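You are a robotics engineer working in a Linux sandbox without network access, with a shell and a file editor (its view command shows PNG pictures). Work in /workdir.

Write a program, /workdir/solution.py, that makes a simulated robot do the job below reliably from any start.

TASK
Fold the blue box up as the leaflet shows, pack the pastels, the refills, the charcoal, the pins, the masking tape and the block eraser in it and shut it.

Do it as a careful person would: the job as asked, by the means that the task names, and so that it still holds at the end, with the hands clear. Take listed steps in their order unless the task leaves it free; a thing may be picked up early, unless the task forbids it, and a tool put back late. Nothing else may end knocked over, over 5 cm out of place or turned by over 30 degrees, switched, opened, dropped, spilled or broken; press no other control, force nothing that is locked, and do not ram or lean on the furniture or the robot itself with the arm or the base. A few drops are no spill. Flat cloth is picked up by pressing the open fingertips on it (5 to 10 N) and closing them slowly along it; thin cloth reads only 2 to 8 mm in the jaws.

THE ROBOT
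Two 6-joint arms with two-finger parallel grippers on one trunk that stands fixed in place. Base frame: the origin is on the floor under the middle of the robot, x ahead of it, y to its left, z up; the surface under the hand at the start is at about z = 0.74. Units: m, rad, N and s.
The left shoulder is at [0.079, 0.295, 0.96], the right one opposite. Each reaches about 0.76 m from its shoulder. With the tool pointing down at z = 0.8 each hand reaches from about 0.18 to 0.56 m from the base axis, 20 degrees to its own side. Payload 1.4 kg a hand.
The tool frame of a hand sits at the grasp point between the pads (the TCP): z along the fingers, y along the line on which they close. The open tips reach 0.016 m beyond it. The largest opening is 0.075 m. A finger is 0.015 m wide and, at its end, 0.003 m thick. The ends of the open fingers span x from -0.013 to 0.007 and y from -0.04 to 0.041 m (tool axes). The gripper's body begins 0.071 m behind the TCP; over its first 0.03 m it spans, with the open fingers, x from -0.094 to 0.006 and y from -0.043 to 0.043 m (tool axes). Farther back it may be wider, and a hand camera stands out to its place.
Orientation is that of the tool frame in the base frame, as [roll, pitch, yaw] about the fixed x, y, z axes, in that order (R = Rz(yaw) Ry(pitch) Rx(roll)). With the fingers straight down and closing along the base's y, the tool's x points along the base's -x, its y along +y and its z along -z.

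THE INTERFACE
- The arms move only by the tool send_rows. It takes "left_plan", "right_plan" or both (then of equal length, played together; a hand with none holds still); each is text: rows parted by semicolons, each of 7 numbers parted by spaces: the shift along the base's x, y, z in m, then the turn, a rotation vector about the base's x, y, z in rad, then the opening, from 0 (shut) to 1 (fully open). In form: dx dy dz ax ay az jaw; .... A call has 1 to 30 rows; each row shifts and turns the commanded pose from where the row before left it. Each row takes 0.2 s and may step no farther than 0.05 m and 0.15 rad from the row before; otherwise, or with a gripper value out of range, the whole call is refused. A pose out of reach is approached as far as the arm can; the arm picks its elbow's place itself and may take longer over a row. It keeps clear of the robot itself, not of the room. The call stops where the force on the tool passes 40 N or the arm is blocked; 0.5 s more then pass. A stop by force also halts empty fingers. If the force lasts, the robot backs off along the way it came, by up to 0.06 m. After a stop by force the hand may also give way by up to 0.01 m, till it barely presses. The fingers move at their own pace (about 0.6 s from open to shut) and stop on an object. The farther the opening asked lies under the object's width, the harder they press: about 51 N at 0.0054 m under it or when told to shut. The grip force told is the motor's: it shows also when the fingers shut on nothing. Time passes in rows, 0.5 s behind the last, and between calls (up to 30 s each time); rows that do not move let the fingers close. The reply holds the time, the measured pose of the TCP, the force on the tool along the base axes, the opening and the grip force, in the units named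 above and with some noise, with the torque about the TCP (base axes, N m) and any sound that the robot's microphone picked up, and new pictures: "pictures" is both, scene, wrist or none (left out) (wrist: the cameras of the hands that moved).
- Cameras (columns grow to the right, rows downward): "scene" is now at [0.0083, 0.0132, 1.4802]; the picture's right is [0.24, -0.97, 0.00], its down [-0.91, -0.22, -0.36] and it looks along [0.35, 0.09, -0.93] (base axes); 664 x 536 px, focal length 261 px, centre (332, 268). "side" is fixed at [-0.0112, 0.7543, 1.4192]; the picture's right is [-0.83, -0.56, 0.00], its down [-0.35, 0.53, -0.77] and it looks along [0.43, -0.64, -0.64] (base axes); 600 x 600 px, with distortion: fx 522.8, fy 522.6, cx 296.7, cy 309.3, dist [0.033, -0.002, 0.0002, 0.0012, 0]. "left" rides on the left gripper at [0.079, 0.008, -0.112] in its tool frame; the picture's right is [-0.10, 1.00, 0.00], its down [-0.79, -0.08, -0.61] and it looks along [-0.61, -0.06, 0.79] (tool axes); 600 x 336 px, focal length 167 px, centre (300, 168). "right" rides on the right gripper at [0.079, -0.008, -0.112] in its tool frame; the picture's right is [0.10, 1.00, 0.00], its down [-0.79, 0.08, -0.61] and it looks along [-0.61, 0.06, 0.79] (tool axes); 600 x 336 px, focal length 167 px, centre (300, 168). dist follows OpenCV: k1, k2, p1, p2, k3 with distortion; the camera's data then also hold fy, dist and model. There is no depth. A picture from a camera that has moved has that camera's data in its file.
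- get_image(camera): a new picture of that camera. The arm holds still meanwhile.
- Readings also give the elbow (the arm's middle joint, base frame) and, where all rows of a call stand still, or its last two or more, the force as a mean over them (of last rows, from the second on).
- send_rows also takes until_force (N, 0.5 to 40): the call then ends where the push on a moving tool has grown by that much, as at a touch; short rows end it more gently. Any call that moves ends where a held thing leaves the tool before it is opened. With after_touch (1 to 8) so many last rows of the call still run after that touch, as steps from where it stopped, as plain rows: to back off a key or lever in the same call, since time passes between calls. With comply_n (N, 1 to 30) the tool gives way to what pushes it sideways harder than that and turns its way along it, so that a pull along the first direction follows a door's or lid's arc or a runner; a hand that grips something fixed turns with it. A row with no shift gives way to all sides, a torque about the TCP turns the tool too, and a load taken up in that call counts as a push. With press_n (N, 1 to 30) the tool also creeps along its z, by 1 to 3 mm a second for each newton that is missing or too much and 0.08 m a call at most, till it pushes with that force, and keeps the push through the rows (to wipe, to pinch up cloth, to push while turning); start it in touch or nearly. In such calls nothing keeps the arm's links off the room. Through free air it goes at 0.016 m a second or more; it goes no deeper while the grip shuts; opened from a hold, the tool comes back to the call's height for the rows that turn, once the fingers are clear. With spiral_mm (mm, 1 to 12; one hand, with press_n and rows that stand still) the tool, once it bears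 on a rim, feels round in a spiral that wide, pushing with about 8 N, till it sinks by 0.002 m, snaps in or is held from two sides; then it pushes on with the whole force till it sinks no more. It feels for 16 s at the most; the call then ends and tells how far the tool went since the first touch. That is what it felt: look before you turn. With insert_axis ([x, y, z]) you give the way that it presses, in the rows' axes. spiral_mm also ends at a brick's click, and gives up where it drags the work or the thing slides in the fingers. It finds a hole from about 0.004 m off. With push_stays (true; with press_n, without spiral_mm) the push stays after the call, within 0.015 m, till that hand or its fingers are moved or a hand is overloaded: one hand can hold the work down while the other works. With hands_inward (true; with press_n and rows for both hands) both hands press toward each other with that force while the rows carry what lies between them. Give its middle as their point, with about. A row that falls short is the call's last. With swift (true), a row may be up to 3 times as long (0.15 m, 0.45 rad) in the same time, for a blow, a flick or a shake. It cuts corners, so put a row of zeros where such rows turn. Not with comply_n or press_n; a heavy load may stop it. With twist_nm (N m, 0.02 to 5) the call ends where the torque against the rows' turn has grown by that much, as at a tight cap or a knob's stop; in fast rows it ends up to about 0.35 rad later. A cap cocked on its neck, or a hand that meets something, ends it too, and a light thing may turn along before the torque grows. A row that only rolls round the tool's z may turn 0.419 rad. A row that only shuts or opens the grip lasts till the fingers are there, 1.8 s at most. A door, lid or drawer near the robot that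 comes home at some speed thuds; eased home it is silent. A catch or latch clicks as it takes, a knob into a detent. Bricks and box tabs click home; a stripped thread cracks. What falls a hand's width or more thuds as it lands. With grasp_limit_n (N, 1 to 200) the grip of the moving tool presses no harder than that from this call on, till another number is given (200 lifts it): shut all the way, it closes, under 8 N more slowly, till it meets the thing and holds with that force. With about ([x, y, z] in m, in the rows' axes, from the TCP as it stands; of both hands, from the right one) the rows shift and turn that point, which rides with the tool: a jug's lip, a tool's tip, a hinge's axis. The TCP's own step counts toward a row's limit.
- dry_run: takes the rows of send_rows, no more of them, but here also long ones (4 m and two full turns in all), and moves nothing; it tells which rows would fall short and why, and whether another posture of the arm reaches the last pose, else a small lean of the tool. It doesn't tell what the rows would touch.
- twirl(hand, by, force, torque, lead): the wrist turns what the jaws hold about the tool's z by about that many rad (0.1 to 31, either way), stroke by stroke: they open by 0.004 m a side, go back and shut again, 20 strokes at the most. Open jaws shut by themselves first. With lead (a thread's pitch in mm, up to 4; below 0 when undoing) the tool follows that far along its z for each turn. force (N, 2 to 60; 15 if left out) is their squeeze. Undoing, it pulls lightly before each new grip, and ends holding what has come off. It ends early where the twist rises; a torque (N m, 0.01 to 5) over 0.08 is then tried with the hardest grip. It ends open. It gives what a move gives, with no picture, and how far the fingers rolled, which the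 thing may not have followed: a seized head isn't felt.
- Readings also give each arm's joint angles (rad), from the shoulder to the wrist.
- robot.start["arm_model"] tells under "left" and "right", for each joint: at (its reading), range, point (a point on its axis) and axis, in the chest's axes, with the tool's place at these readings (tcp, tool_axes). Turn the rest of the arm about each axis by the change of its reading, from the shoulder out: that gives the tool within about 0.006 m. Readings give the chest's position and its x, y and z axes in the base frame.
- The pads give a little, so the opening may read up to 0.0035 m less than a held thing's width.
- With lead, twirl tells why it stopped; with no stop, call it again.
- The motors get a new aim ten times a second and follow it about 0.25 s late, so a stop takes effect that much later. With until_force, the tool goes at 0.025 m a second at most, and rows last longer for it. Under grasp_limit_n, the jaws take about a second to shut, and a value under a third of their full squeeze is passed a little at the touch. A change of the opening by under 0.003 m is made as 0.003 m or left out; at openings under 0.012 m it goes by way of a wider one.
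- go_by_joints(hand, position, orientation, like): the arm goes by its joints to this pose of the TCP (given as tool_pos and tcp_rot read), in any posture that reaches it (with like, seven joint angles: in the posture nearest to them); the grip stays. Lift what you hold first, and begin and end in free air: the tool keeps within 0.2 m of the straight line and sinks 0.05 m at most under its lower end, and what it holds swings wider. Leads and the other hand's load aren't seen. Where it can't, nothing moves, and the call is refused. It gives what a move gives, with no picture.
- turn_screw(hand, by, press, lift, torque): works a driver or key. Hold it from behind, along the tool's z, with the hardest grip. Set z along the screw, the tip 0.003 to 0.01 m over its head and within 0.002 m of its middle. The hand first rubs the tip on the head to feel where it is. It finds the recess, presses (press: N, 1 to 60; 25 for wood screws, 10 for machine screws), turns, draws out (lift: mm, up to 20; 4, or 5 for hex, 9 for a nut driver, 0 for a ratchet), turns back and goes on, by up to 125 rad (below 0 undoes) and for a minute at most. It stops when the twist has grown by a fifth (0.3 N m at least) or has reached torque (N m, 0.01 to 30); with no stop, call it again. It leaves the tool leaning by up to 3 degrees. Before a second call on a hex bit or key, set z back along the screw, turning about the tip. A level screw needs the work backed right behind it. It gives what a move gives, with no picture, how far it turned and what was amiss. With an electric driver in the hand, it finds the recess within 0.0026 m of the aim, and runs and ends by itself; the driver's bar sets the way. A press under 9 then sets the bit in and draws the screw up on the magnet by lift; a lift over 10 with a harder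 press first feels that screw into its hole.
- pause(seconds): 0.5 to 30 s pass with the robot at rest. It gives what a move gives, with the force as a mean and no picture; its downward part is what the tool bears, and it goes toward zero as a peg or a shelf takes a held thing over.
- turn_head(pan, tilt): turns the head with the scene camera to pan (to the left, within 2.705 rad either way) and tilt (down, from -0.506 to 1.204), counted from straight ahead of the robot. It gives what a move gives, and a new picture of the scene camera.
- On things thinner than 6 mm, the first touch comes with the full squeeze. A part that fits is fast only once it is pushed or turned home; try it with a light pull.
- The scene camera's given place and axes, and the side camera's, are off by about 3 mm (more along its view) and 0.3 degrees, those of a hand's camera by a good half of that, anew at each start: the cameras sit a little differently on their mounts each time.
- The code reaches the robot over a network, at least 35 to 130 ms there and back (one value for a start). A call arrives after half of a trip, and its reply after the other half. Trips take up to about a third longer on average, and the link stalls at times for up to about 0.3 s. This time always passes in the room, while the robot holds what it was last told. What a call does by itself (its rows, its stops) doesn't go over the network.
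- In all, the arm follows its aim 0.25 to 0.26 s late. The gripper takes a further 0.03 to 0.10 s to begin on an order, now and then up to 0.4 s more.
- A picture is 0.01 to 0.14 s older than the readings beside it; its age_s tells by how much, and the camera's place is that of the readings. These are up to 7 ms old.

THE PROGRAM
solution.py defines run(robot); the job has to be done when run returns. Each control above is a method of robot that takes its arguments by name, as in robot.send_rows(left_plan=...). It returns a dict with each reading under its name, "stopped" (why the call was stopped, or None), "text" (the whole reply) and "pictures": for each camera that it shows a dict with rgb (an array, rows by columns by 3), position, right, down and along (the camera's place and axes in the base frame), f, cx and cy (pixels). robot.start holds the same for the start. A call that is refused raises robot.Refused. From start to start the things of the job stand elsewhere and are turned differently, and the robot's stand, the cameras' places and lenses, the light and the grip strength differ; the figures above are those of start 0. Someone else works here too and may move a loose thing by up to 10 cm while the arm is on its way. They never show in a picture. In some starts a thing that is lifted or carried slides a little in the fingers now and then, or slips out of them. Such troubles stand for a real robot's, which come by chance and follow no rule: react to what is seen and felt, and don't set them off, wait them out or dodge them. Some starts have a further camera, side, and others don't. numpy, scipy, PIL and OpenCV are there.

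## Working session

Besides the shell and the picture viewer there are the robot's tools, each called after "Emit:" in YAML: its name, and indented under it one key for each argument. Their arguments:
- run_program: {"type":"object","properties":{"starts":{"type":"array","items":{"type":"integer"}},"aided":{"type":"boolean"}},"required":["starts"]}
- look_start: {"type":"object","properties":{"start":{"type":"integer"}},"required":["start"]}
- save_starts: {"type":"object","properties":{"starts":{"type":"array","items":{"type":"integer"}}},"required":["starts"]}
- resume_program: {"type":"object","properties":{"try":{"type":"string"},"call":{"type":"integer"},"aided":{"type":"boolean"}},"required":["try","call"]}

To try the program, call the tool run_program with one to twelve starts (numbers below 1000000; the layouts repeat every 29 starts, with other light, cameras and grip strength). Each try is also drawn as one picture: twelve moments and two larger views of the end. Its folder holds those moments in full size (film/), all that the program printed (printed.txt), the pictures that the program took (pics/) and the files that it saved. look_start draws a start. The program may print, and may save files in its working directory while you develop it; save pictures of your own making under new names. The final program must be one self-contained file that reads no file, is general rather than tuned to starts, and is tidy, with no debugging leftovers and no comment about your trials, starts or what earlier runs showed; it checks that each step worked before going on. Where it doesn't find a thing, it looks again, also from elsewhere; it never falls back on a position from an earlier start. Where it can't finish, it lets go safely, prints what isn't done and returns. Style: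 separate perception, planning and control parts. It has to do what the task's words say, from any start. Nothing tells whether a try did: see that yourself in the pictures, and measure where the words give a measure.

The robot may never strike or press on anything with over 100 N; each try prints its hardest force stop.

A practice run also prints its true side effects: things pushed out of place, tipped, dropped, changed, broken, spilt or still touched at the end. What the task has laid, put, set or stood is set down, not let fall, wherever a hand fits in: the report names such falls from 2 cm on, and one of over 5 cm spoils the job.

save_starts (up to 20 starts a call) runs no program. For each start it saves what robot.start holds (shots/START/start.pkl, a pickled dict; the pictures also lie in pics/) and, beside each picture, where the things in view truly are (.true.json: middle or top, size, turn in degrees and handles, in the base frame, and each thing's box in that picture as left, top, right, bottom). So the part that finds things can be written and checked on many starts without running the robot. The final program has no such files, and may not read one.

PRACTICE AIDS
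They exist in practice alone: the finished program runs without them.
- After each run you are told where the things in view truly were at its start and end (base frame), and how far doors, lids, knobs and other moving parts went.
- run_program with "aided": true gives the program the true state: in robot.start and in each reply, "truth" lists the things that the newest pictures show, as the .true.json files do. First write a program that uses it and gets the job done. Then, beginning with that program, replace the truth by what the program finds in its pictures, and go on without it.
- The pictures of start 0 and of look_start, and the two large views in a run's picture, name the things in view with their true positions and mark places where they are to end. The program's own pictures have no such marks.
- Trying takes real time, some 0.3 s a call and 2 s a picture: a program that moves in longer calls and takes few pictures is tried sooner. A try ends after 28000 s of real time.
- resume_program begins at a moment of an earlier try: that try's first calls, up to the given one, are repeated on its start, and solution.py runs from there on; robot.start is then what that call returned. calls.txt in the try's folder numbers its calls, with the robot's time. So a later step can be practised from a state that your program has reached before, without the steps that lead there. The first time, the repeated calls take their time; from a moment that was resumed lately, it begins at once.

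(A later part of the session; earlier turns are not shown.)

```bash
cd /workdir; cat dev/base.py dev/rig.py
```

```text
import numpy as np, cv2, pickle, time
from scipy.spatial.transform import Rotation as Rot
from scipy.optimize import least_squares
np.set_printoptions(precision=4, suppress=True, linewidth=200)
D=np.pi/180
def rv(v): return Rot.from_rotvec(v).as_matrix()
def Rx(a): return rv([a,0,0])
def Ry(a): return rv([0,a,0])
def Rz(a): return rv([0,0,a])
def logR(R): return Rot.from_matrix(R).as_rotvec()
def rpy(a): return Rot.from_euler('xyz',a).as_matrix()
DOWN=np.diag([-1.,1,-1])
def unit(v): v=np.asarray(v,float); return v/np.linalg.norm(v)
JI=[0,1,3,4,5,6]
class Kin:
    def __init__(s,m,chest,axes):
        A=np.array(axes).T; c=np.array(chest)
        s.at=np.array(m['at'])[JI]; s.rng=np.array(m['range'])[JI]
        s.pt=np.array(m['point'])[JI]@A.T+c; ax=np.array(m['axis'])[JI]@A.T
        s.ax=ax/np.linalg.norm(ax,axis=1)[:,None]
        s.p=A@np.array(m['tcp'])+c; s.R=Rot.from_matrix(A@np.array(m['tool_axes']).T).as_matrix()
    def fk(s,q,full=False):
        R=np.eye(3); t=np.zeros(3); P=[];A=[]
        for i in range(6):
            P.append(R@s.pt[i]+t); A.append(R@s.ax[i])
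            Ri=cv2.Rodrigues(s.ax[i]*(q[i]-s.at[i]))[0]
            t=R@(s.pt[i]-Ri@s.pt[i])+t; R=R@Ri
        p=R@s.p+t
        return (p,R@s.R,np.array(P),np.array(A)) if full else (p,R@s.R)
    def jac(s,q):
        p,R,P,A=s.fk(q,True)
        return p,R,np.vstack([np.cross(A,p-P).T,A.T])
    def ik(s,p,R,q0=None,n=60):
        q=np.array(s.at if q0 is None else q0,float)
        for i in range(n):
            pp,RR,J=s.jac(q)
            e=np.r_[p-pp,0.2*cv2.Rodrigues(R@RR.T)[0].ravel()]; J[3:]*=0.2
            if np.linalg.norm(e)<2e-5: break
            d=np.linalg.solve(J.T@J+2e-5*np.eye(6),J.T@e)
            q=np.clip(q+d*min(1,0.4/max(abs(d).max(),1e-9)),s.rng[:,0],s.rng[:,1])
        return q,np.linalg.norm(e)
import re
PLAY=np.array([1.2,4.8,3.3,14,11.5,10.5])*1e-3
KP=np.array([200,350,250,19,10.5,9.])
TIP=np.array([-0.0015,0,0.0165])
class Stop(Exception): pass
class W:
    """waypoint: pose, jaw (0..1), force (base axes) that the tool point `at` exerts"""
    def __init__(s,G=None,jaw=None,F=(0,0,0),at=TIP): s.G=G; s.jaw=jaw; s.F=np.array(F,float); s.at=np.array(at)
    M=np.zeros(3)
    def wrench(s,G): return np.r_[s.F,np.cross(G[:3,:3]@s.at,s.F)+s.M]
    def but(s,d=(0,0,0),jaw=None,F=None): return W(T(p=np.array(d)/1e3)@s.G,s.jaw if jaw is None else jaw,s.F if F is None else F,s.at)
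def way(x): return x if isinstance(x,W) else W(*x) if isinstance(x,tuple) else W(x)
class Arm:
    def __init__(s,kin,h,r):
        s.kin=kin; s.h=h; s.read(r); s.bias=np.zeros(6); s.jaw=min(1,s.gap/0.075); s.rebase()
    def rebase(s): s.qd=s.q.copy(); s.qc=s.q.copy(); s.qm=s.q.copy(); s.qf=s.q.copy(); s.goal=None; s.load=np.zeros(6)
    def read(s,r):
        h=s.h; s.q=s.kin.ik(np.array(r[h+'_tool_pos']),rpy(r[h+'_tcp_rot']),np.array(r[h+'_joint angles'])[JI])[0]
        s.gap=r[h+'_finger_gap']; s.F=np.array(r[h+'_ft_force']); s.Tq=np.array(r[h+'_wrist_torque']); s.grip=r[h+'_grip_force']
    def row(s,qd,jaw,load=np.zeros(6)):
        d=qd-s.qm; s.qf=np.where(abs(d)>3e-4,qd+s.bias+PLAY*np.clip(d/0.0015,-1,1),s.qf)
        qc=np.clip(s.qf+(s.kin.jac(qd)[2].T@load/KP if load.any() else 0),s.kin.rng[:,0]+0.002,s.kin.rng[:,1]-0.002)
        p0,R0=s.kin.fk(s.qc); p1,R1=s.kin.fk(qc)
        s.qc=qc; s.qd=qd; s.qm=np.clip(s.qm,s.qf-s.bias-PLAY,s.qf-s.bias+PLAY); s.jaw=jaw; s.load=load
        return np.r_[p1-p0,logR(R1@R0.T),jaw]
def lerp(A,B,t): return T(rod(logR(B[:3,:3]@A[:3,:3].T)*t)@A[:3,:3],A[:3,3]+(B[:3,3]-A[:3,3])*t)
class Rig:
    def __init__(s,robot):
        s.r=robot; st=robot.start; s.log=[]; s.n=0; s.t=0; s.kp=[]
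        s.kin={h:Kin(st['arm_model'][h],st['chest position'],st['chest axes']) for h in HANDS}
        s.arm={h:Arm(s.kin[h],h,st) for h in HANDS}; s.cal=Cal(s.kin); s.box=None
    def pose(s,h): return s.cal.true(h,s.arm[h].q)
    def aim(s,h): a=s.arm[h]; return s.cal.true(h,a.qd) if a.goal is None else a.goal
    def took(s,r):
        s.n+=1; s.t=r.get('time_s',s.t)
        if 'left_tool_pos' in r:
            for a in s.arm.values(): a.read(r)
        for k,v in r.items():
            if 'sound' in k or 'heard' in k: print('   SOUND',s.n,k,v)
        return r
    def go(s,left=None,right=None,step=0.035,ang=0.11,hold=0,free=(),again=0,**kw):
        P={h:[way(x) for x in (w if isinstance(w,list) else [w])] for h,w in(('left',left),('right',right)) if w is not None}
        rows={h:[] for h in P}; idx=[]
        for i in range(max(len(w) for w in P.values())):
            seg={}; k=1
            for h,ws in P.items():
                w=ws[min(i,len(ws)-1)]; A=s.aim(h); G=A if w.G is None else w.G; a=s.arm[h]; seg[h]=(A,G,a.jaw,a.jaw if w.jaw is None else w.jaw,a.load,w.wrench(G))
                k=max(k,int(np.ceil(max(np.linalg.norm(G[:3,3]-A[:3,3])/step,np.linalg.norm(logR(G[:3,:3]@A[:3,:3].T))/ang,np.linalg.norm(w.F-a.load[:3])/8)-1e-6)))
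            idx+=[i]*k
            for h,(A,G,j0,j1,l0,l1) in seg.items():
                a=s.arm[h]; a.goal=G
                for t in np.arange(1,k+1)/k:
                    q,e=s.cal.joints(h,lerp(A,G,t),a.qd)
                    if e>1e-3: raise RuntimeError('IK short %s %.4f %s'%(h,e,q))
                    rows[h].append(a.row(q,j0+(j1-j0)*t,l0+(l1-l0)*t))
        try: return s.send(rows,hold,free,**kw)
        except Stop as e:
            if 'left the tool' not in str(e) or again>3: raise
            i=idx[min(s.row,len(idx)-1)]; return s.go(**{h:w[min(i,len(w)-1):] for h,w in P.items()},step=step,ang=ang,hold=hold,free=free,again=again+1,**kw)
    def send(s,rows,hold=0,free=(),**kw):
        for h in rows: rows[h]+=[np.r_[np.zeros(6),s.arm[h].jaw]]*hold
        R2={h:[] for h in rows}
        for rr in zip(*rows.values()):
            k=int(np.ceil(max(max(np.linalg.norm(r[:3])/0.0495,np.linalg.norm(r[3:6])/0.149,1e-3) for r in rr)))
            for h,r in zip(rows,rr): R2[h]+=[np.r_[r[:6]/k,r[6]]]*k
        for a in range(0,len(next(iter(R2.values()))),30):
            r=s.took(s.r.send_rows(**{h+'_plan':'; '.join(' '.join('%.5f'%x for x in row) for row in rr[a:a+30]) for h,rr in R2.items()},**kw))
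            short=[v for k,v in r.items() if 'out of reach' in k]
            if r['stopped'] or short:
                print('   STOP',s.n,(r['stopped'] or '')[:90],short)
                for h in rows: s.arm[h].rebase()
                m=re.search(r'row (\d+)',r['stopped'] or ''); s.row=a+(int(m.group(1))-1 if m else 0)
                raise Stop(r['stopped'] or short)
        for h in rows:
            a=s.arm[h]; s.kp.append(np.r_[a.qc-a.q,a.kin.jac(a.q)[2].T@np.r_[a.F,a.Tq]])
            if free is True or h in free: a=s.arm[h]; a.bias+=0.7*(a.qm-a.q); a.qm=a.q.copy()
        return True
    def swing(s,left=None,right=None,step=0.09):
        """joint-space move through free air"""
        W={h:(way(w).G,s.arm[h].jaw if way(w).jaw is None else way(w).jaw) for h,w in(('left',left),('right',right)) if w is not None}; Q={}
        for h,(G,j) in W.items():
            Q[h],e=s.cal.joints(h,G,s.kin[h].seed(G)); s.arm[h].goal=G
            if e>1e-3: raise RuntimeError('IK short swing %s %.4f %s'%(h,e,Q[h]))
        k=max(1,int(np.ceil(max(abs(Q[h]-s.arm[h].qd).max() for h in W)/step))); rows={}
        for h in W: a=s.arm[h]; q0=a.qd.copy(); rows[h]=[a.row(q0+(Q[h]-q0)*t,W[h][1]) for t in np.arange(1,k+1)/k]
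        return s.send(rows,2)
    def err(s,h): A=s.aim(h); P=s.pose(h); return app(P,TIP)-app(A,TIP)
    def settle(s,*hs,tol=0.0012,n=3):
        for h in hs: a=s.arm[h]; a.bias+=0.7*(a.qm-a.q); a.qm=a.q.copy()
        for _ in range(n):
            bad=[h for h in hs if np.linalg.norm(s.err(h))>tol]
            if not bad: break
            s.go(**{h:s.aim(h) for h in bad},hold=1,free=True)
    def shoot(s,cams,loose=1):
        out=[]
        for n in cams:
            r=s.took(s.r.get_image(camera=n)); s.truth={t['name']:t for t in r.get('truth',[])}
            out.append(s.cal.view(n,r['pictures'][n],s.arm[n].q if n in HANDS else None,loose))
        return out
    def see(s,cams,tag='',loose=1,**kw):
        V=s.shoot(cams,loose); pre=(s.box.B.copy(),dict(s.box.ang),s.cal.mu.copy(),s.cal.P.copy()); fit_box(s.cal,V,s.box,**kw)
        tag!='cal' and print('#%d'%s.n,tag,s.box.text(),' '.join('%s%d/%d'%(v['name'][0],v['n'],v['all']) for v in V))
        s.log.append(dict(n=s.n,tag=tag,V=[{k:(x if k!='c' else {a:b for a,b in x.items() if a[0]!='_'}) for k,x in v.items()} for v in V],pre=pre,B=s.box.B,ang=dict(s.box.ang),truth=s.truth,q={h:s.arm[h].q for h in HANDS},gap={h:s.arm[h].gap for h in HANDS}))
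        return V
    def snap(s,cams,tag=''):
        V=s.shoot(cams); print('#%d'%s.n,tag,'TRUTH',' '.join('%s=%.0f'%(k[9:],t['now']) for k,t in s.truth.items() if 'now' in t and abs(t['now'])>0.7),s.truth.get('blue box',{}).get('centre'),s.truth.get('blue box',{}).get('yaw'),s.truth.get('blue box',{}).get('tilt'))
        s.log.append(dict(n=s.n,tag=tag,V=V,B=s.box.B,ang=dict(s.box.ang),truth=s.truth,q={h:s.arm[h].q for h in HANDS},gap={h:s.arm[h].gap for h in HANDS}))
    def show(s,tag,*hs):
        for h in hs or HANDS:
            a=s.arm[h]; Bi=inv(s.box.B); print('#%d'%s.n,tag,h[0],'tip',np.round(app(Bi@s.pose(h),TIP)*1e3,1),'err',np.round(Bi[:3,:3]@s.err(h)*1e3,1),'F',np.round(Bi[:3,:3]@a.F,1),'gap %.1f grip %.0f'%(a.gap*1e3,a.grip))
    def mark(s,name):
        r,l=s.r,s.log; s.r=None; s.log=[]; pickle.dump(dumpable(s),open('state_%s.pkl'%name,'wb')); s.r,s.log=r,l; print('MARK',name,'call',s.n,'t %.0f'%s.t)
    def save(s): pickle.dump(s.log,open('log.pkl','wb'))
def dumpable(o):
    if type(o).__name__ in('Rig','Arm','Kin','Cal','Box','W'): return ('@',type(o).__name__,dumpable(o.__dict__))
    if isinstance(o,dict): return {k:dumpable(v) for k,v in o.items()}
    if isinstance(o,list): return [dumpable(v) for v in o]
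    return o
def revive(o):
    if isinstance(o,tuple) and len(o)==3 and isinstance(o[0],str) and o[0]=='@':
        x=object.__new__(globals()[o[1]]); x.__dict__.update(revive(o[2])); return x
    if isinstance(o,dict): return {k:revive(v) for k,v in o.items()}
    if isinstance(o,list): return [revive(v) for v in o]
    return o
def resume(robot,path):
    g=revive(pickle.load(open(path,'rb'))); g.r=robot; return g
def _seed(s,G):
    w=app(G,[-0.044,0,-0.167])-s.pt[0]; az=np.arctan2(w[1],w[0]); a0=np.arctan2(*(s.pt[3]-s.pt[0])[1::-1])
    return np.array([s.at[0]+(az-a0)*s.ax[0][2],0.7,1.5,0.6,1.57,0.])
Kin.seed=_seed
SGN={'left':1,'right':-1}
def hand(p,yaw=0,tilt=0,roll=0,spin=0,at=TIP):
    """fingers lean by tilt toward heading yaw; at = tool point put on p (mm)"""
    R=Rz(yaw*D)@Ry(-tilt*D)@Rx(roll*D)@Rz(spin*D)@DOWN; return T(R,np.array(p)/1e3-R@at)
PARK={h:T(DOWN,[0.25,0.45*SGN[h],1.0]) for h in HANDS}
def begin(robot):
    g=Rig(robot)
    g.swing(**{h:(PARK[h],1) for h in HANDS}); g.took(robot.turn_head(pan=0,tilt=1.1))
    v=g.shoot(['scene'])[0]; sc,x,y,yaw=find_blank(v); g.box=Box(x,y,yaw); g.see(['scene'],'blank %.2f'%sc)
    for k,(u,v,z,tilt,spin) in enumerate([(-20,110,120,15,0),(-60,90,80,30,40),(10,120,70,20,-35)]):
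        G={}
        for h in HANDS:
            p=app(g.box.B,np.array([u,40+v*SGN[h]*1.2,z])/1e3); az=np.arctan2(p[1]-0.3*SGN[h],p[0]-0.06)/D
            G[h]=hand(p*1e3,az,tilt,0,-spin*SGN[h])
        g.swing(**G); g.see(['left','right'],'cal',move=1e-4,reaches=(25,15,8,4,2) if k==0 else (8,4,2))
    return g
SEEN={}
def dbg(g,tag,hs,cams=('side',),pt=None):
    V=g.shoot(cams); Bi=inv(g.box.B); tr=g.truth; o='#%d %s'%(g.n,tag)
    for h in hs:
        a=g.arm[h]; P=Bi@g.pose(h); o+=' |%s '%h[0]+' '.join('%.0f,%.0f,%.1f'%tuple(app(P,[-.0015,s*a.gap/2,.0165])*1e3) for s in((1,-1) if a.gap>0.002 else (0,)))+' F%.0f,%.0f,%.0f'%tuple(Bi[:3,:3]@a.F)+' g%.1f/%.0f'%(a.gap*1e3,a.grip)
    b=tr.get('blue box')
    if b: o+=' |box %.0f,%.0f,%.0f y%.0f t%.0f'%(*np.array(b['centre'])*1e3,b['yaw'],b.get('tilt',0))
    print(o,' '.join('%s=%.0f'%(k[9:].replace(' ','_'),t['now']) for k,t in tr.items() if 'now' in t and abs(t['now']-SEEN.get(k,0))>0.9)); SEEN.update({k:t['now'] for k,t in tr.items() if 'now' in t and abs(t['now']-SEEN.get(k,0))>0.9})
    g.log.append(dict(n=g.n,tag=tag,V=V,B=g.box.B,ang=dict(g.box.ang),truth=tr,q={h:g.arm[h].q for h in HANDS},gap={h:g.arm[h].gap for h in HANDS}))
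def pt(g,p,yaw=0,tilt=0,roll=0,jaw=0,F=(0,0,0),at=TIP,B=None):
    B=g.box.B if B is None else B
    return W(B@hand(p,yaw,tilt,roll,at=np.array(at)),jaw,B[:3,:3]@np.array(F,float),at)
def where(g,h,at=TIP): return app(inv(g.box.B)@g.pose(h),at)*1e3
def azim(g,h,p,B=None):
    B=g.box.B if B is None else B; x=app(B,np.array(p)/1e3)
    return (np.arctan2(x[1]-0.3*SGN[h],x[0]-0.06)-np.arctan2(B[1,0],B[0,0]))/D
CO=np.array([0.006,0,0.0165])
def drag(g,B2):
    for it in range(3):
        B=g.box.B; d=inv(B2)@B
        if np.linalg.norm(d[:2,3])<0.006 and abs(d[1,0])<0.025: break
        spots={'left':[-50,225],'right':[-50,-100]}
        P=lambda B,z,F:{h:pt(g,spots[h]+[z],azim(g,h,spots[h]+[0],B),10,0,0.2,F(h),CO,B) for h in HANDS}; Z=lambda h:(0,0,0)
        pull=lambda h:np.r_[3.5*unit(app(inv(B)@B2,np.r_[spots[h],0]/1e3)-np.r_[spots[h],0]/1e3)[:2],-6]
        (g.go if it else g.swing)(**P(B,25,Z)); g.go(**P(B,8,Z),hold=1); g.settle(*HANDS,n=1); g.go(**P(B,2.8,lambda h:(0,0,-6)),step=0.004)
        g.go(**{h:[P(lerp(B,B2,t),2.8,pull)[h] for t in(0.02,0.5,1)]+[P(B2,2.8,lambda h:(0,0,-6))[h],P(B2,15,Z)[h]] for h in HANDS},step=0.012)
        g.go(**P(B2,70,Z),hold=1); g.box.B=B2; g.see(['scene'],'cal',move=0.02,reaches=(30,16,8,4),learn=False); g.see(['left','right'],'drag',move=0.005,reaches=(8,4,2))
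def tru(g,name): return g.truth.get('blue box '+name,{}).get('now',-99) if hasattr(g,'truth') else 99
```

```bash
cd /workdir; cat dev/plan.py dev/sk.py; cat dev/e28.py dev/e29.py
```

```text
OTHER={'left':'right','right':'left'}
BALLS=np.array([[-7,-23,-5,13],[1,6,2,6],[-4,7,-51,8],[-5,15,-26,14],[-76,50,-66,4],[-76,-50,-66,4],[-5,40,-68,10],[-6,-44,-60,11],[-63,4,-93,26],[-40,-7,-135,32],[80,6,-119,9],[29,-5,-121,8],[-52,5,-184,36]],float)
LINKS=np.array([[0,0,1,0,0,0],[0,0,0,1,0,0],[0,0,.33,.67,0,0],[0,0,.67,.33,0,0],[0,0,0,0,1,0],[0,0,0,.5,.5,0]]); RADII=np.r_[BALLS[:,3],53,50,39,44,47,50]
def grid(x,y,z): return np.array(np.meshgrid(x,y,z),float).reshape(3,-1).T
BODY=np.r_[grid(np.linspace(-94,6,6),np.linspace(-43,43,5),[-71,-101]),grid([30,60,80,98],[-22,0,22],[-100,-135]),grid([-79,-44,-9],[-35,0,35],[-130,-165])]
def fingers(jaw): return np.array([[x,s*(37.5*jaw+y),16.5-t] for t in(8,20,32,44,58,72) for x in(-9-0.45*t,-1.5,6) for y in(0,3+0.28*t) for s in(1,-1)])
def balls_at(kin,q,jaw):
    p,R,P,_=kin.fk(q,True); L=BALLS[:,:3].copy(); L[:4,1]+=37.5*jaw*np.array([1,-1,1,-1])
    return np.r_[L@R.T+p*1e3,LINKS@P*1e3]
def apart(A,Bs): return (np.linalg.norm(A[:,None]-np.asarray(Bs)[:,None],axis=-1)-RADII-RADII[:,None]).min()
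def off_body(C): return (np.linalg.norm(np.maximum(np.c_[C[:,0]-170,C[:,2]-868],0),axis=1)-RADII).min()
def slack(kin,q): m=np.minimum(q-kin.rng[:,0],kin.rng[:,1]-q); return min(m.min(),q[2]-0.55)
def reach(g,h,G):
    k=g.kin[h]; q,e=k.ik(G[:3,3],G[:3,:3],k.seed(G),40)
    return q if e<5e-4 and slack(k,q)>0.04 else None
def slabs(states):
    S=[]
    for a in states:
        F=frames(a)
        for n,(_,_,_,poly) in PANELS.items():
            if F[n][2,2]<0.98 or F[n][2,3]>0.004 or n=="flap": M=inv(F[n]); S.append((M[:3,:3],M[:3,3]*1e3,np.r_[np.min(poly,0),0],np.r_[np.max(poly,0),2.8]))
    return [np.array(x) for x in zip(*S)]
def off_card(P,S):
    R,t,lo,hi=S; Q=np.einsum('nij,pj->npi',R,P)+t[:,None]
    return np.linalg.norm(np.maximum(lo[:,None]-Q,Q-hi[:,None]).clip(0),axis=2).min()
def holder(g,h,work,states,spots,F=20,jaw=0.2):
    """best pose for hand h pressing on one of the spots while the other hand runs through work"""
    o=OTHER[h]; Q=[reach(g,o,w.G) for w in work]
    if any(q is None for q in Q): return -99,None
    Bs=[balls_at(g.kin[o],q,w.jaw) for q,w in zip(Q,work)]; S=slabs(states); best=(-99,None); own=min(off_body(b) for b in Bs); Bi=inv(g.box.B); pts=np.r_[BODY,fingers(0.2)]
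    for rank,p in enumerate(spots):
        az=azim(g,h,[*p,0][:3])
        for yaw in az+np.arange(-75,76,25):
            for tilt in(0,12,22,32,42):
                w=pt(g,[*p,2.8][:3],yaw,tilt,0,jaw,(0,0,-F),CO); q=reach(g,h,w.G)
                if q is None or reach(g,h,w.but((0,0,65)).G) is None: continue
                A=balls_at(g.kin[h],q,0.2); sc=min(apart(A,Bs),own+8,off_body(A)+8,30)-0.05*tilt-0.02*abs(yaw-az)-0.5*rank
                if sc>best[0]:
                    P=app(Bi@w.G,pts/1e3)*1e3; sc+=2*min(0,off_card(P,S)-8)
                    if sc>best[0]: best=(sc,w,p,round(yaw),tilt)
    return best
def transit(g,h,w):
    """joint move to w, by way of the parking pose when the other arm is in the way"""
    o=OTHER[h]; B=[balls_at(g.kin[o],g.arm[o].qd,g.arm[o].jaw)]; q0=g.arm[h].qd; q1=reach(g,h,w.G)
    if q1 is None or min(apart(balls_at(g.kin[h],q0+(q1-q0)*t,1),B) for t in np.linspace(0.15,0.85,7))<12: g.swing(**{h:(PARK[h],w.jaw)})
    g.swing(**{h:w})
def grab(g,h,w):
    g.swing(**{h:w.but((0,0,65),F=(0,0,0))}); g.go(**{h:w.but((0,0,7),F=(0,0,0))},hold=1); g.settle(h,n=1); g.go(**{h:w},step=0.004); g.held=[h,w]
def away(g,hs=HANDS):
    g.swing(**{h:(PARK[h],1) for h in hs})
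def arrange(g,work,states,spots,F=20,hands=HANDS):
    """choose the working hand and put the other one down; work(h) gives the working poses"""
    sc,w,*info,h=max(((*holder(g,OTHER[h],work(h),states,spots,F),h) for h in hands if work(h)),key=lambda x:x[0])
    print('  arrange',h,'%.0f'%sc,info)
    release(g); grab(g,OTHER[h],w); return h
def release(g):
    if getattr(g,'held',None): away(g,[OTHER[g.held[0]]]); unhold(g,g.held[0],65); away(g,[g.held[0]]); g.held=None
    else: away(g)
class Crease:
    """hinge point (mm, box frame), heading of the panel when flat, its length, the hand and its heading"""
    def __init__(s,name,p,out,L,h,yaw,tilt=0,width=143): s.name=name; s.tilt=tilt; s.width=width; s.p=np.array([*p,0.]); s.e=np.array([np.cos(out*D),np.sin(out*D),0]); s.L=L; s.h=h; s.yaw=yaw; s.k=np.sign(np.sin((out-yaw)*D))
def straddle(g,c,d,z,gap,roll,jaw,press=0,share=0):
    at=np.array([0,-c.k*(gap/2+3*(roll>0))/1e3,0.0165]); w=pt(g,c.p-c.e*(d+3*(roll>0)*np.cos(roll*D))+[0,0,z],c.yaw,0,c.k*roll,jaw,(0,0,-press),at)
    w.at=at+[0,c.k*gap*share/1e3,0]; return w
def inner(g,c):
    p=where(g,c.h,[0,-c.k*g.arm[c.h].gap/2,0.0165]); return -(p-c.p)@c.e,p[2]
def stroke(g,c,th,top):
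    h=c.h; go=lambda w,**k:g.go(**{h:w},**k); reach=c.L*np.cos(th*D); d=min(18,74-8-reach); gap=min(75,d+reach+9)
    go([straddle(g,c,d,12,gap,-2,gap/75),straddle(g,c,d,7,gap,-2,gap/75)],hold=1,grasp_limit_n=200); g.settle(h,n=2)
    go(straddle(g,c,d,2.8,gap,-2,gap/75,20,0.3),step=0.004)
    go(straddle(g,c,d,2.8,d+reach,-2,0,20,0.3),hold=4,grasp_limit_n=12); dbg(g,'pinch',[h],[h])
    if not MOCK: d,z=inner(g,c); gap=g.arm[h].gap*1e3
    else: z=2.8; gap=d+reach
    up=c.L*np.sin(th*D); path=[]
    for roll in np.arange(2,top+1,4):
        a=roll*D+np.arcsin(min((up+d*np.sin(roll*D))/c.L,0.75)); gap=d*np.cos(roll*D)+c.L*np.cos(a-roll*D)
        path.append(straddle(g,c,d,z,gap,roll,0,18))
    go(path,ang=0.08); dbg(g,'rolled',[h],[h])
    gap=g.arm[h].gap*1e3
    if not MOCK and gap<8: return True
    go(straddle(g,c,d,z+4,75,top,1),hold=2,grasp_limit_n=200); go(straddle(g,c,18,14,75,0,1)); dbg(g,'rest',[],[h])
MOCK=globals().get('MOCK',False)
def hold(g,h,p,F=14,tilt=20,yaw=None,first=True):
    yaw=azim(g,h,[*p,0]) if yaw is None else yaw; P=lambda z,F=0:pt(g,[*p,z],yaw,tilt,0,0.2,(0,0,-F),CO)
    (g.swing if first else g.go)(**{h:P(80)}); g.go(**{h:P(10)},hold=1); g.settle(h,n=1); g.go(**{h:P(2.8,F)},step=0.004); g.held=[h,P(2.8,F)]
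def unhold(g,h,dz=80):
    w=W(g.aim(h),g.arm[h].jaw); g.go(**{h:[w.but((0,0,8)),w.but((0,0,dz))]})
TN={'near':'left side','far':'right side','front':'front wall','top':'wall top','inner':'inner wall','back':'back wall','lid':'lid','flap':'lid flap'}
for _n,_m in(('near','left'),('far','right')): TN.update({_n+'_fear':_m+' front ear',_n+'_bear':_m+' back ear',_n+'_wing':_m+' lid wing'})
def sync(g,cams,tag='cal',move=0.005):
    if MOCK: return
    g.shoot(['scene'])
    for n,m in TN.items():
        t=g.truth.get('blue box '+m)
        if t: g.box.ang[n]=t['now']
    g.see(cams,tag,move=move,reaches=(10,5,2))
def pinch(g,c,th=0,top=44,n=9,P=20,lim=12,d=7,share=0.45):
    h=c.h; go=lambda w,**k:g.go(**{h:w},**k); reach=c.L*np.cos(th*D); gap=min(75,d+reach+6); r0=-3.2
    go([straddle(g,c,d,14,gap,r0,gap/75),straddle(g,c,d,7,gap,r0,gap/75)],hold=1); g.settle(h,n=2)
    go(straddle(g,c,d,2.8,gap,r0,gap/75,P,share),step=0.004)
    w=straddle(g,c,d-1,2.8,gap-7,r0,0,P,share); g.arm[h].jaw=0; go(w,hold=4,grasp_limit_n=lim); dbg(g,'pinch',[h],[h])
    g0=g.arm[h].gap*1e3 if not MOCK else d+reach
    if not MOCK: d,z=inner(g,c)
    go([straddle(g,c,d,2.8,g0,top*i/n,0,P-3) for i in range(n+1)],ang=0.14); dbg(g,'rolled',[h],[h])
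    g.arm[h].jaw=1; go([straddle(g,c,d,6,g0+20,top,1),straddle(g,c,d,6,g0+20,top,1),straddle(g,c,15,14,75,0,1)],grasp_limit_n=200); dbg(g,'rest',[],[h])
def pad(g,c,x,z,jaw=0.5,F=(0,0,0),roll=0):
    return pt(g,c.p+c.e*x+[0,0,z],c.yaw,c.tilt,c.k*roll,jaw,F,[0.006*(c.tilt>0),c.k*jaw*0.0375,0.0165])
def arc(g,c,th,jaw=1):
    a=th*D; r=c.L-13; bias=np.interp(th,[0,20,90,150],[0,4,5,0])
    if th<=90: return pad(g,c,c.L*np.cos(a)+1.4*np.sin(a)-bias,max(1.5,1.4+c.L*np.sin(a)-13),jaw)
    return pad(g,c,r*np.cos(a)+1.4*np.sin(a)-bias,1.4+r*np.sin(a)-1.4*np.cos(a),jaw)
def reenter(robot,path,n):
    g=resume(robot,path); g.n=n
    for a in g.arm.values(): a.read(robot.start); a.rebase(); a.jaw=min(1,a.gap/0.075)
    return g
KC=2.0
def moment(width,th,rest): return KC*width*(th-max(rest,0.5*th-5))*D
def both(g,h,ws,**k):
    o,w=g.held; return g.go(**{h:ws,o:[w.but(F=w.F-x.F*[1,1,0]*0.8) for x in ws]},**k)
def sweep(g,c,th0,N=5,stages=(160,),jaw=0.6,wait=0):
    h=c.h; go=lambda w,**k:g.go(**{h:w},**k); x0=c.L*np.cos(th0*D); z0=c.L*np.sin(th0*D); ov=min(11,z0+0.5); r=c.L-11
    def A(th,f=1):
        a=th*D; M=moment(c.width,th,th0)*f; o=np.interp(th,[40,70],[ov,11])
        if th<=90: return pad(g,c,c.L*np.cos(a)+1.4*np.sin(a),1.4+c.L*np.sin(a)-o,jaw,-c.e*max(N*f,M/c.L/max(np.sin(a),0.6)))
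        return pad(g,c,r*np.cos(a)+1.4*np.sin(a),1.4+r*np.sin(a)-1.4*np.cos(a),jaw,M/r*(-c.e*np.sin(a)+[0,0,np.cos(a)]))
    z=1.4+z0-ov; go([pad(g,c,x0+14,max(z+25,60),jaw),pad(g,c,x0+14,z+3,jaw)],hold=1); g.settle(h,n=1); both(g,h,[pad(g,c,x0+8,z,jaw),A(th0)],hold=1); t=th0
    for b in stages:
        both(g,h,[A(x) for x in np.r_[np.arange(t+6,50,6),np.linspace(max(52,t),b,10)]]); t=b
        if wait and not MOCK:
            for w in range(0,wait,30): g.took(g.r.pause(seconds=min(30,wait-w)))
            dbg(g,'held',[h],[h])
    both(g,h,[A(x,max(0,(x-90)/(t-89))) for x in np.arange(t,89,-22)]+[pad(g,c,20,60,jaw)]); dbg(g,'end',[],[h])
def ear(g,side,which,stages=(146,),tip=16):
    name=side+'_'+which; s=-1 if side=='near' else 1; w,v0=(-1,-70.8) if which=='fear' else (1,70.5); a0=g.box.ang[name]; r=42 if s>0 else 37; j=0.45
    def A(a,jaw,z=tip,at=None):
        psi=w*(90+s*a); e=w*(90+s*(a if at is None else at))*D
        return pt(g,[s*96.4+r*np.cos(e),v0+r*np.sin(e),z],psi+180*(s>0),jaw=jaw)
    first=lambda h:next((a for a in np.arange(max(a0,0),56,4) if all(reach(g,h,x.G) is not None for x in(A(a,0,at=a0),A(a,0),A(a,0,75,a0)))),None)
    work=lambda h:first(h) is not None and [A(first(h),j,75,a0),A(first(h),j,at=a0)]+[A(a,0) for a in(45,70,95,120,146)]+[A(88,0.3,75)]
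    h=arrange(g,work,[{**g.box.ang,name:a} for a in(a0,90,120,146)],[(u,v) for v in(-40*w,-100*w,-150*w) for u in(0,-50*s,50*s)]); a1=first(h)
    transit(g,h,A(a1,j,75,a0)); g.go(**{h:A(a1,j,55,a0)},hold=1); g.settle(h,n=1); g.go(**{h:A(a1,j,at=a0)},hold=1); g.settle(h,n=1)
    g.arm[h].jaw=0; g.go(**{h:A(a1,0)},hold=4,grasp_limit_n=40); dbg(g,'grip',[h],[h]); t=a1
    for b in stages:
        g.go(**{h:[A(x,0) for x in np.linspace(t,b,int(np.ceil((b-t)/6))+1)[1:]]}); t=b
        if b>130 and not MOCK: g.took(g.r.pause(seconds=4))
        dbg(g,'ear%d'%b,[h],[h])
    g.go(**{h:[A(x,0) for x in np.linspace(t,88,11)[1:]]}); g.arm[h].jaw=0.3; g.go(**{h:[A(88,0.3)]*3+[A(88,0.3,75)]},grasp_limit_n=200); dbg(g,'end',[],[h])
    if not MOCK and tru(g,TN[name])<60 and tru(g,TN[name])!=-99: raise Stop('ear')
def lift(g,c,n,need=10):
    for i in range(4):
        g.go(**{c.h:straddle(g,c,10,70,75,0,1)}); sync(g,[c.h])
        if g.box.ang[n]>=need: return
        pinch(g,c,max(0,g.box.ang[n]),lim=15)
        if MOCK: g.box.ang[n]=15
def strip(a,name,r):
    """point (v,z) on the outer face of a front panel, r from its crease"""
    return app(frames(dict(zip(('front','top','inner'),a)))[name],[0,(PANELS[name][1][1]-r)/1e3,0])[1:]*1e3
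def two(g,u,tilt,L,gap,rho,F): return pt(g,[u,*L],0,tilt,rho,gap/75,[0,*F],[0,gap/2e3,0.0165])
def roll_over(g,h='right',u=0,tilt=10,stages=(5,7,9,11,13,14)):
    a0=np.array([g.box.ang[n] for n in('front','top','inner')]); P=[]
    def under(a,rho,depth,F):
        e=strip(a,'inner',44.7); d=min(depth,(e[1]-3)/np.sin((97-rho)*D)); return two(g,u,tilt,e+d*np.array([np.cos((97-rho)*D),-np.sin((97-rho)*D)])+[-2,-2],0,rho,F)
    def span(a,r1,F):
        L=strip(a,'inner',27); Tr=strip(a,'front',r1); d=L-Tr; return two(g,u,tilt,L,np.hypot(*d),np.arctan2(d[1],d[0])/D,F)
    w=under(a0,38,18,(0,0)); Bv=g.box.B[:3,1]
    def on(a,r,rho,F,gap=None,out=0):
        L=strip(a,'inner',r); L=L+[-2.5*(sum(a)<150),0]; return two(g,u,tilt,L,(L[0]+75.5+out)/np.cos(rho*D) if gap is None else gap,rho,F)
    P=[w,under((a0+[12,5,28])/2,38,18,(2,0)),under([12,5,28],40,18,(2,1)),on([25,8,36],31,42,(2,1),0),on([40,8,35],33,40,(2,0),0),on([55,8,34],35,35,(2,0),0),on([72,10,34],36,28,(2,0),15),
       on([84,12,36],36,20,(2,-1),40),on([88,18,50],36,12,(1,-4),out=10),on([90,25,65],36,6,(0,-6),out=8),on([90,33,80],36,3,(0,-6),out=4),on([90,42,93],36,0,(1,-4)),on([90,55,105],35,0,(2,-2)),on([90,70,105],34,0,(2,0))]
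    P.append(P[-1].but(jaw=0))
    arrange(g,lambda h:P,[{**g.box.ang,'front':90,'top':a,'inner':a} for a in(45,90)],[(u,v) for v in(35,50) for u in(0,-40,40)],23,[h])
    transit(g,h,w.but(-Bv*15+[0,0,60])); g.go(**{h:w.but(-Bv*15+[0,0,2])},hold=1); g.settle(h,n=1)
    i=0
    for j in stages:
        both(g,h,P[i:j+1],step=0.012,hold=4*(j==14)); dbg(g,'roll%d'%j,[h],[h,'scene']); i=j+1
    both(g,h,[P[-1].but(jaw=0.5,F=(0,0,0))]*2+[P[-1].but((0,0,70),jaw=0.5,F=(0,0,0))]); dbg(g,'end',[],[h,'scene'])
def tuck(g,h='right',u=-8,tilt=10,stages=(2,3,4,5,6,7)):
    a0=np.array([g.box.ang[n] for n in('front','top','inner')])
    def on(a,r,rho,F,gap=None,out=0):
        L=strip(a,'inner',r); L=L+[-2.5*(sum(a)<150),0]; return two(g,u,tilt,L,(L[0]-strip(a,'front',44)[0]+out)/np.cos(rho*D) if gap is None else gap,rho,F)
    P=[on(a0,36,15,(0,0),50),on([78,62,26],36,10,(1,-3),50),on([82,70,30],36,5,(0,-5),out=6),on([84,85,38],36,0,(-1,-6),out=2),two(g,u,tilt,(-45,21),32,-2,(0,-3)),two(g,u,tilt,(-46,13),30,-4,(0,0)),two(g,u,tilt,(-66,14),9.5,-4,(0,0)).but(jaw=0)]
    P.append(two(g,u,tilt,(-66,13),9.5,6,(0,-10)).but(jaw=0))
    arrange(g,lambda h:P,[{**g.box.ang,'front':90,'top':a,'inner':a} for a in(45,90)],[(u,v) for v in(35,50) for u in(0,-40,40)],23,[h])
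    transit(g,h,P[0].but((0,-10,40))); g.go(**{h:P[0].but((0,-5,8))},hold=1); g.settle(h,n=1); i=0
    for j in stages:
        both(g,h,P[i:j+1],step=0.012,hold=4*(j>=6)); dbg(g,'tuck%d'%j,[h],[h,'scene']); i=j+1
    both(g,h,[P[-1].but(jaw=0.5,F=(0,0,0))]*2+[P[-1].but((0,0,70),jaw=0.5,F=(0,0,0))]); dbg(g,'end',[],[h,'scene'])
def chain(a,r):
    """point (v,z) on the strip's middle plane, r beyond the inner crease (below 0: on the wall top)"""
    f,t,i=np.cumsum(a)*D; e=lambda x:np.array([-np.cos(x),np.sin(x)])
    return np.array([-74.1,1.4])+47.1*e(f)+(6.7+min(r,0))*e(t)+max(r,0)*e(i)
def crack(g,h='right',u=-15,lap=1.5):
    def K(p,Th,gap=2.8,M=0,F=(0,0)):
        w=pt(g,[u,*p],0,0,90-Th,0 if gap<3 else gap/75,[0,*F],[-0.0015,(1.4-gap/2)/1e3,0.0165]); w.M=g.box.B[:3,0]*-M; return w
    A=lambda a,r,*x,**k:K(chain(a,r),sum(a),*x,**k); line=lambda a,b,r,M,n=6:[A(x,r,M=M) for x in np.linspace(a,b,n)[1:]]
    a0=[g.box.ang[n] for n in('front','top','inner')]; e=chain(a0,44.7); d=min(16,(e[1]-5.5)/np.sin(43*D)); p0=e+d*np.array([np.cos(43*D),-np.sin(43*D)]); deep=lap-6.7
    P=[K(p0+[-25,50],43,25),K(p0+[-14,1],43,25),K(p0+[-2,0],43,25),A([8,5,32],41-d,25,F=(1,2)),A([30,6,28],25,25,F=(3,1)),A([55,5,25],20,25,F=(3,0)),A([80,4,24],16,25,F=(3,0)),A([70,2,20],10,20),A([62,2,20],6,14)]
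    arrange(g,lambda h:P+[A([35,10,100],6),A([35,105,0],deep),A([40,62,0],55,30)],[g.box.ang],[(u,v) for v in(50,100) for u in(0,-40,40)],23,[h])
    transit(g,h,P[0]); g.go(**{h:P[1]},hold=1); g.settle(h,n=1); both(g,h,P[2:4],step=0.01); dbg(g,'wedge',[h],[h]); both(g,h,P[4:7],step=0.015); dbg(g,'raised',[h],[h]); g.go(**{h:P[7:]},hold=1)
    g.arm[h].jaw=0; g.go(**{h:A([62,2,20],6)},hold=3,grasp_limit_n=200); dbg(g,'grip1',[h],[h])
    g.go(**{h:line([62,2,20],[35,10,100],6,0.25,10)},hold=5); dbg(g,'bent1',[h],[h]); g.go(**{h:line([35,10,100],[62,2,12],6,0,8)}); dbg(g,'back',[h],[h])
    g.arm[h].jaw=14/75; g.go(**{h:[A([62,2,8],6,14)]*3+[A([62,0,0],deep,14)]},hold=1); g.settle(h,n=2,tol=0.0006)
    g.arm[h].jaw=0; g.go(**{h:A([62,0,0],deep)},hold=4); dbg(g,'grip2',[h],[h])
    g.go(**{h:line([62,0,0],[55,40,0],deep,0.35)+line([55,40,0],[32,110,0],deep,0.3,9)},hold=15); dbg(g,'bent2',[h],[h])
    g.go(**{h:line([32,110,0],[42,65,0],deep,0.05,5)}); g.arm[h].jaw=0.5; g.go(**{h:[A([42,65,0],deep,25).but(jaw=0.5)]*3+[A([42,65,0],60,25).but(jaw=0.5)]}); dbg(g,'end',[],[h,'scene'])
MOCK=globals().get('MOCK',False)
def run(robot):
    if MOCK: g=begin(robot); g.box.B=boxT(0.375,g.box.B[1,3],0); g.box.ang.update(near=83,far=83,near_fear=84,far_fear=84,near_bear=84,far_bear=84)
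    else: g=resume(robot,'/workdir/runs/042_start5/state_front.pkl')
    try:
        g.box.ang.update(front=76,top=60,inner=25); tuck(g,stages=(4,5,6,7)); release(g); g.mark('front')
    except Stop as e: print('Stop',str(e)[:80])
    finally: g.save()
MOCK=globals().get('MOCK',False)
def run(robot):
    if MOCK: g=begin(robot); g.box.B=boxT(0.375,g.box.B[1,3],0); g.box.ang.update(near=83,far=83,near_fear=84,far_fear=84,near_bear=84,far_bear=84)
    else: g=resume(robot,'/workdir/runs/033_start5/state_inner.pkl')
    try:
        g.box.ang['inner']=g.box.ang['inner'] or 21
        crack(g); release(g); g.mark('crack')
    except Stop as e: print('Stop',str(e)[:80])
    finally: g.save()
```

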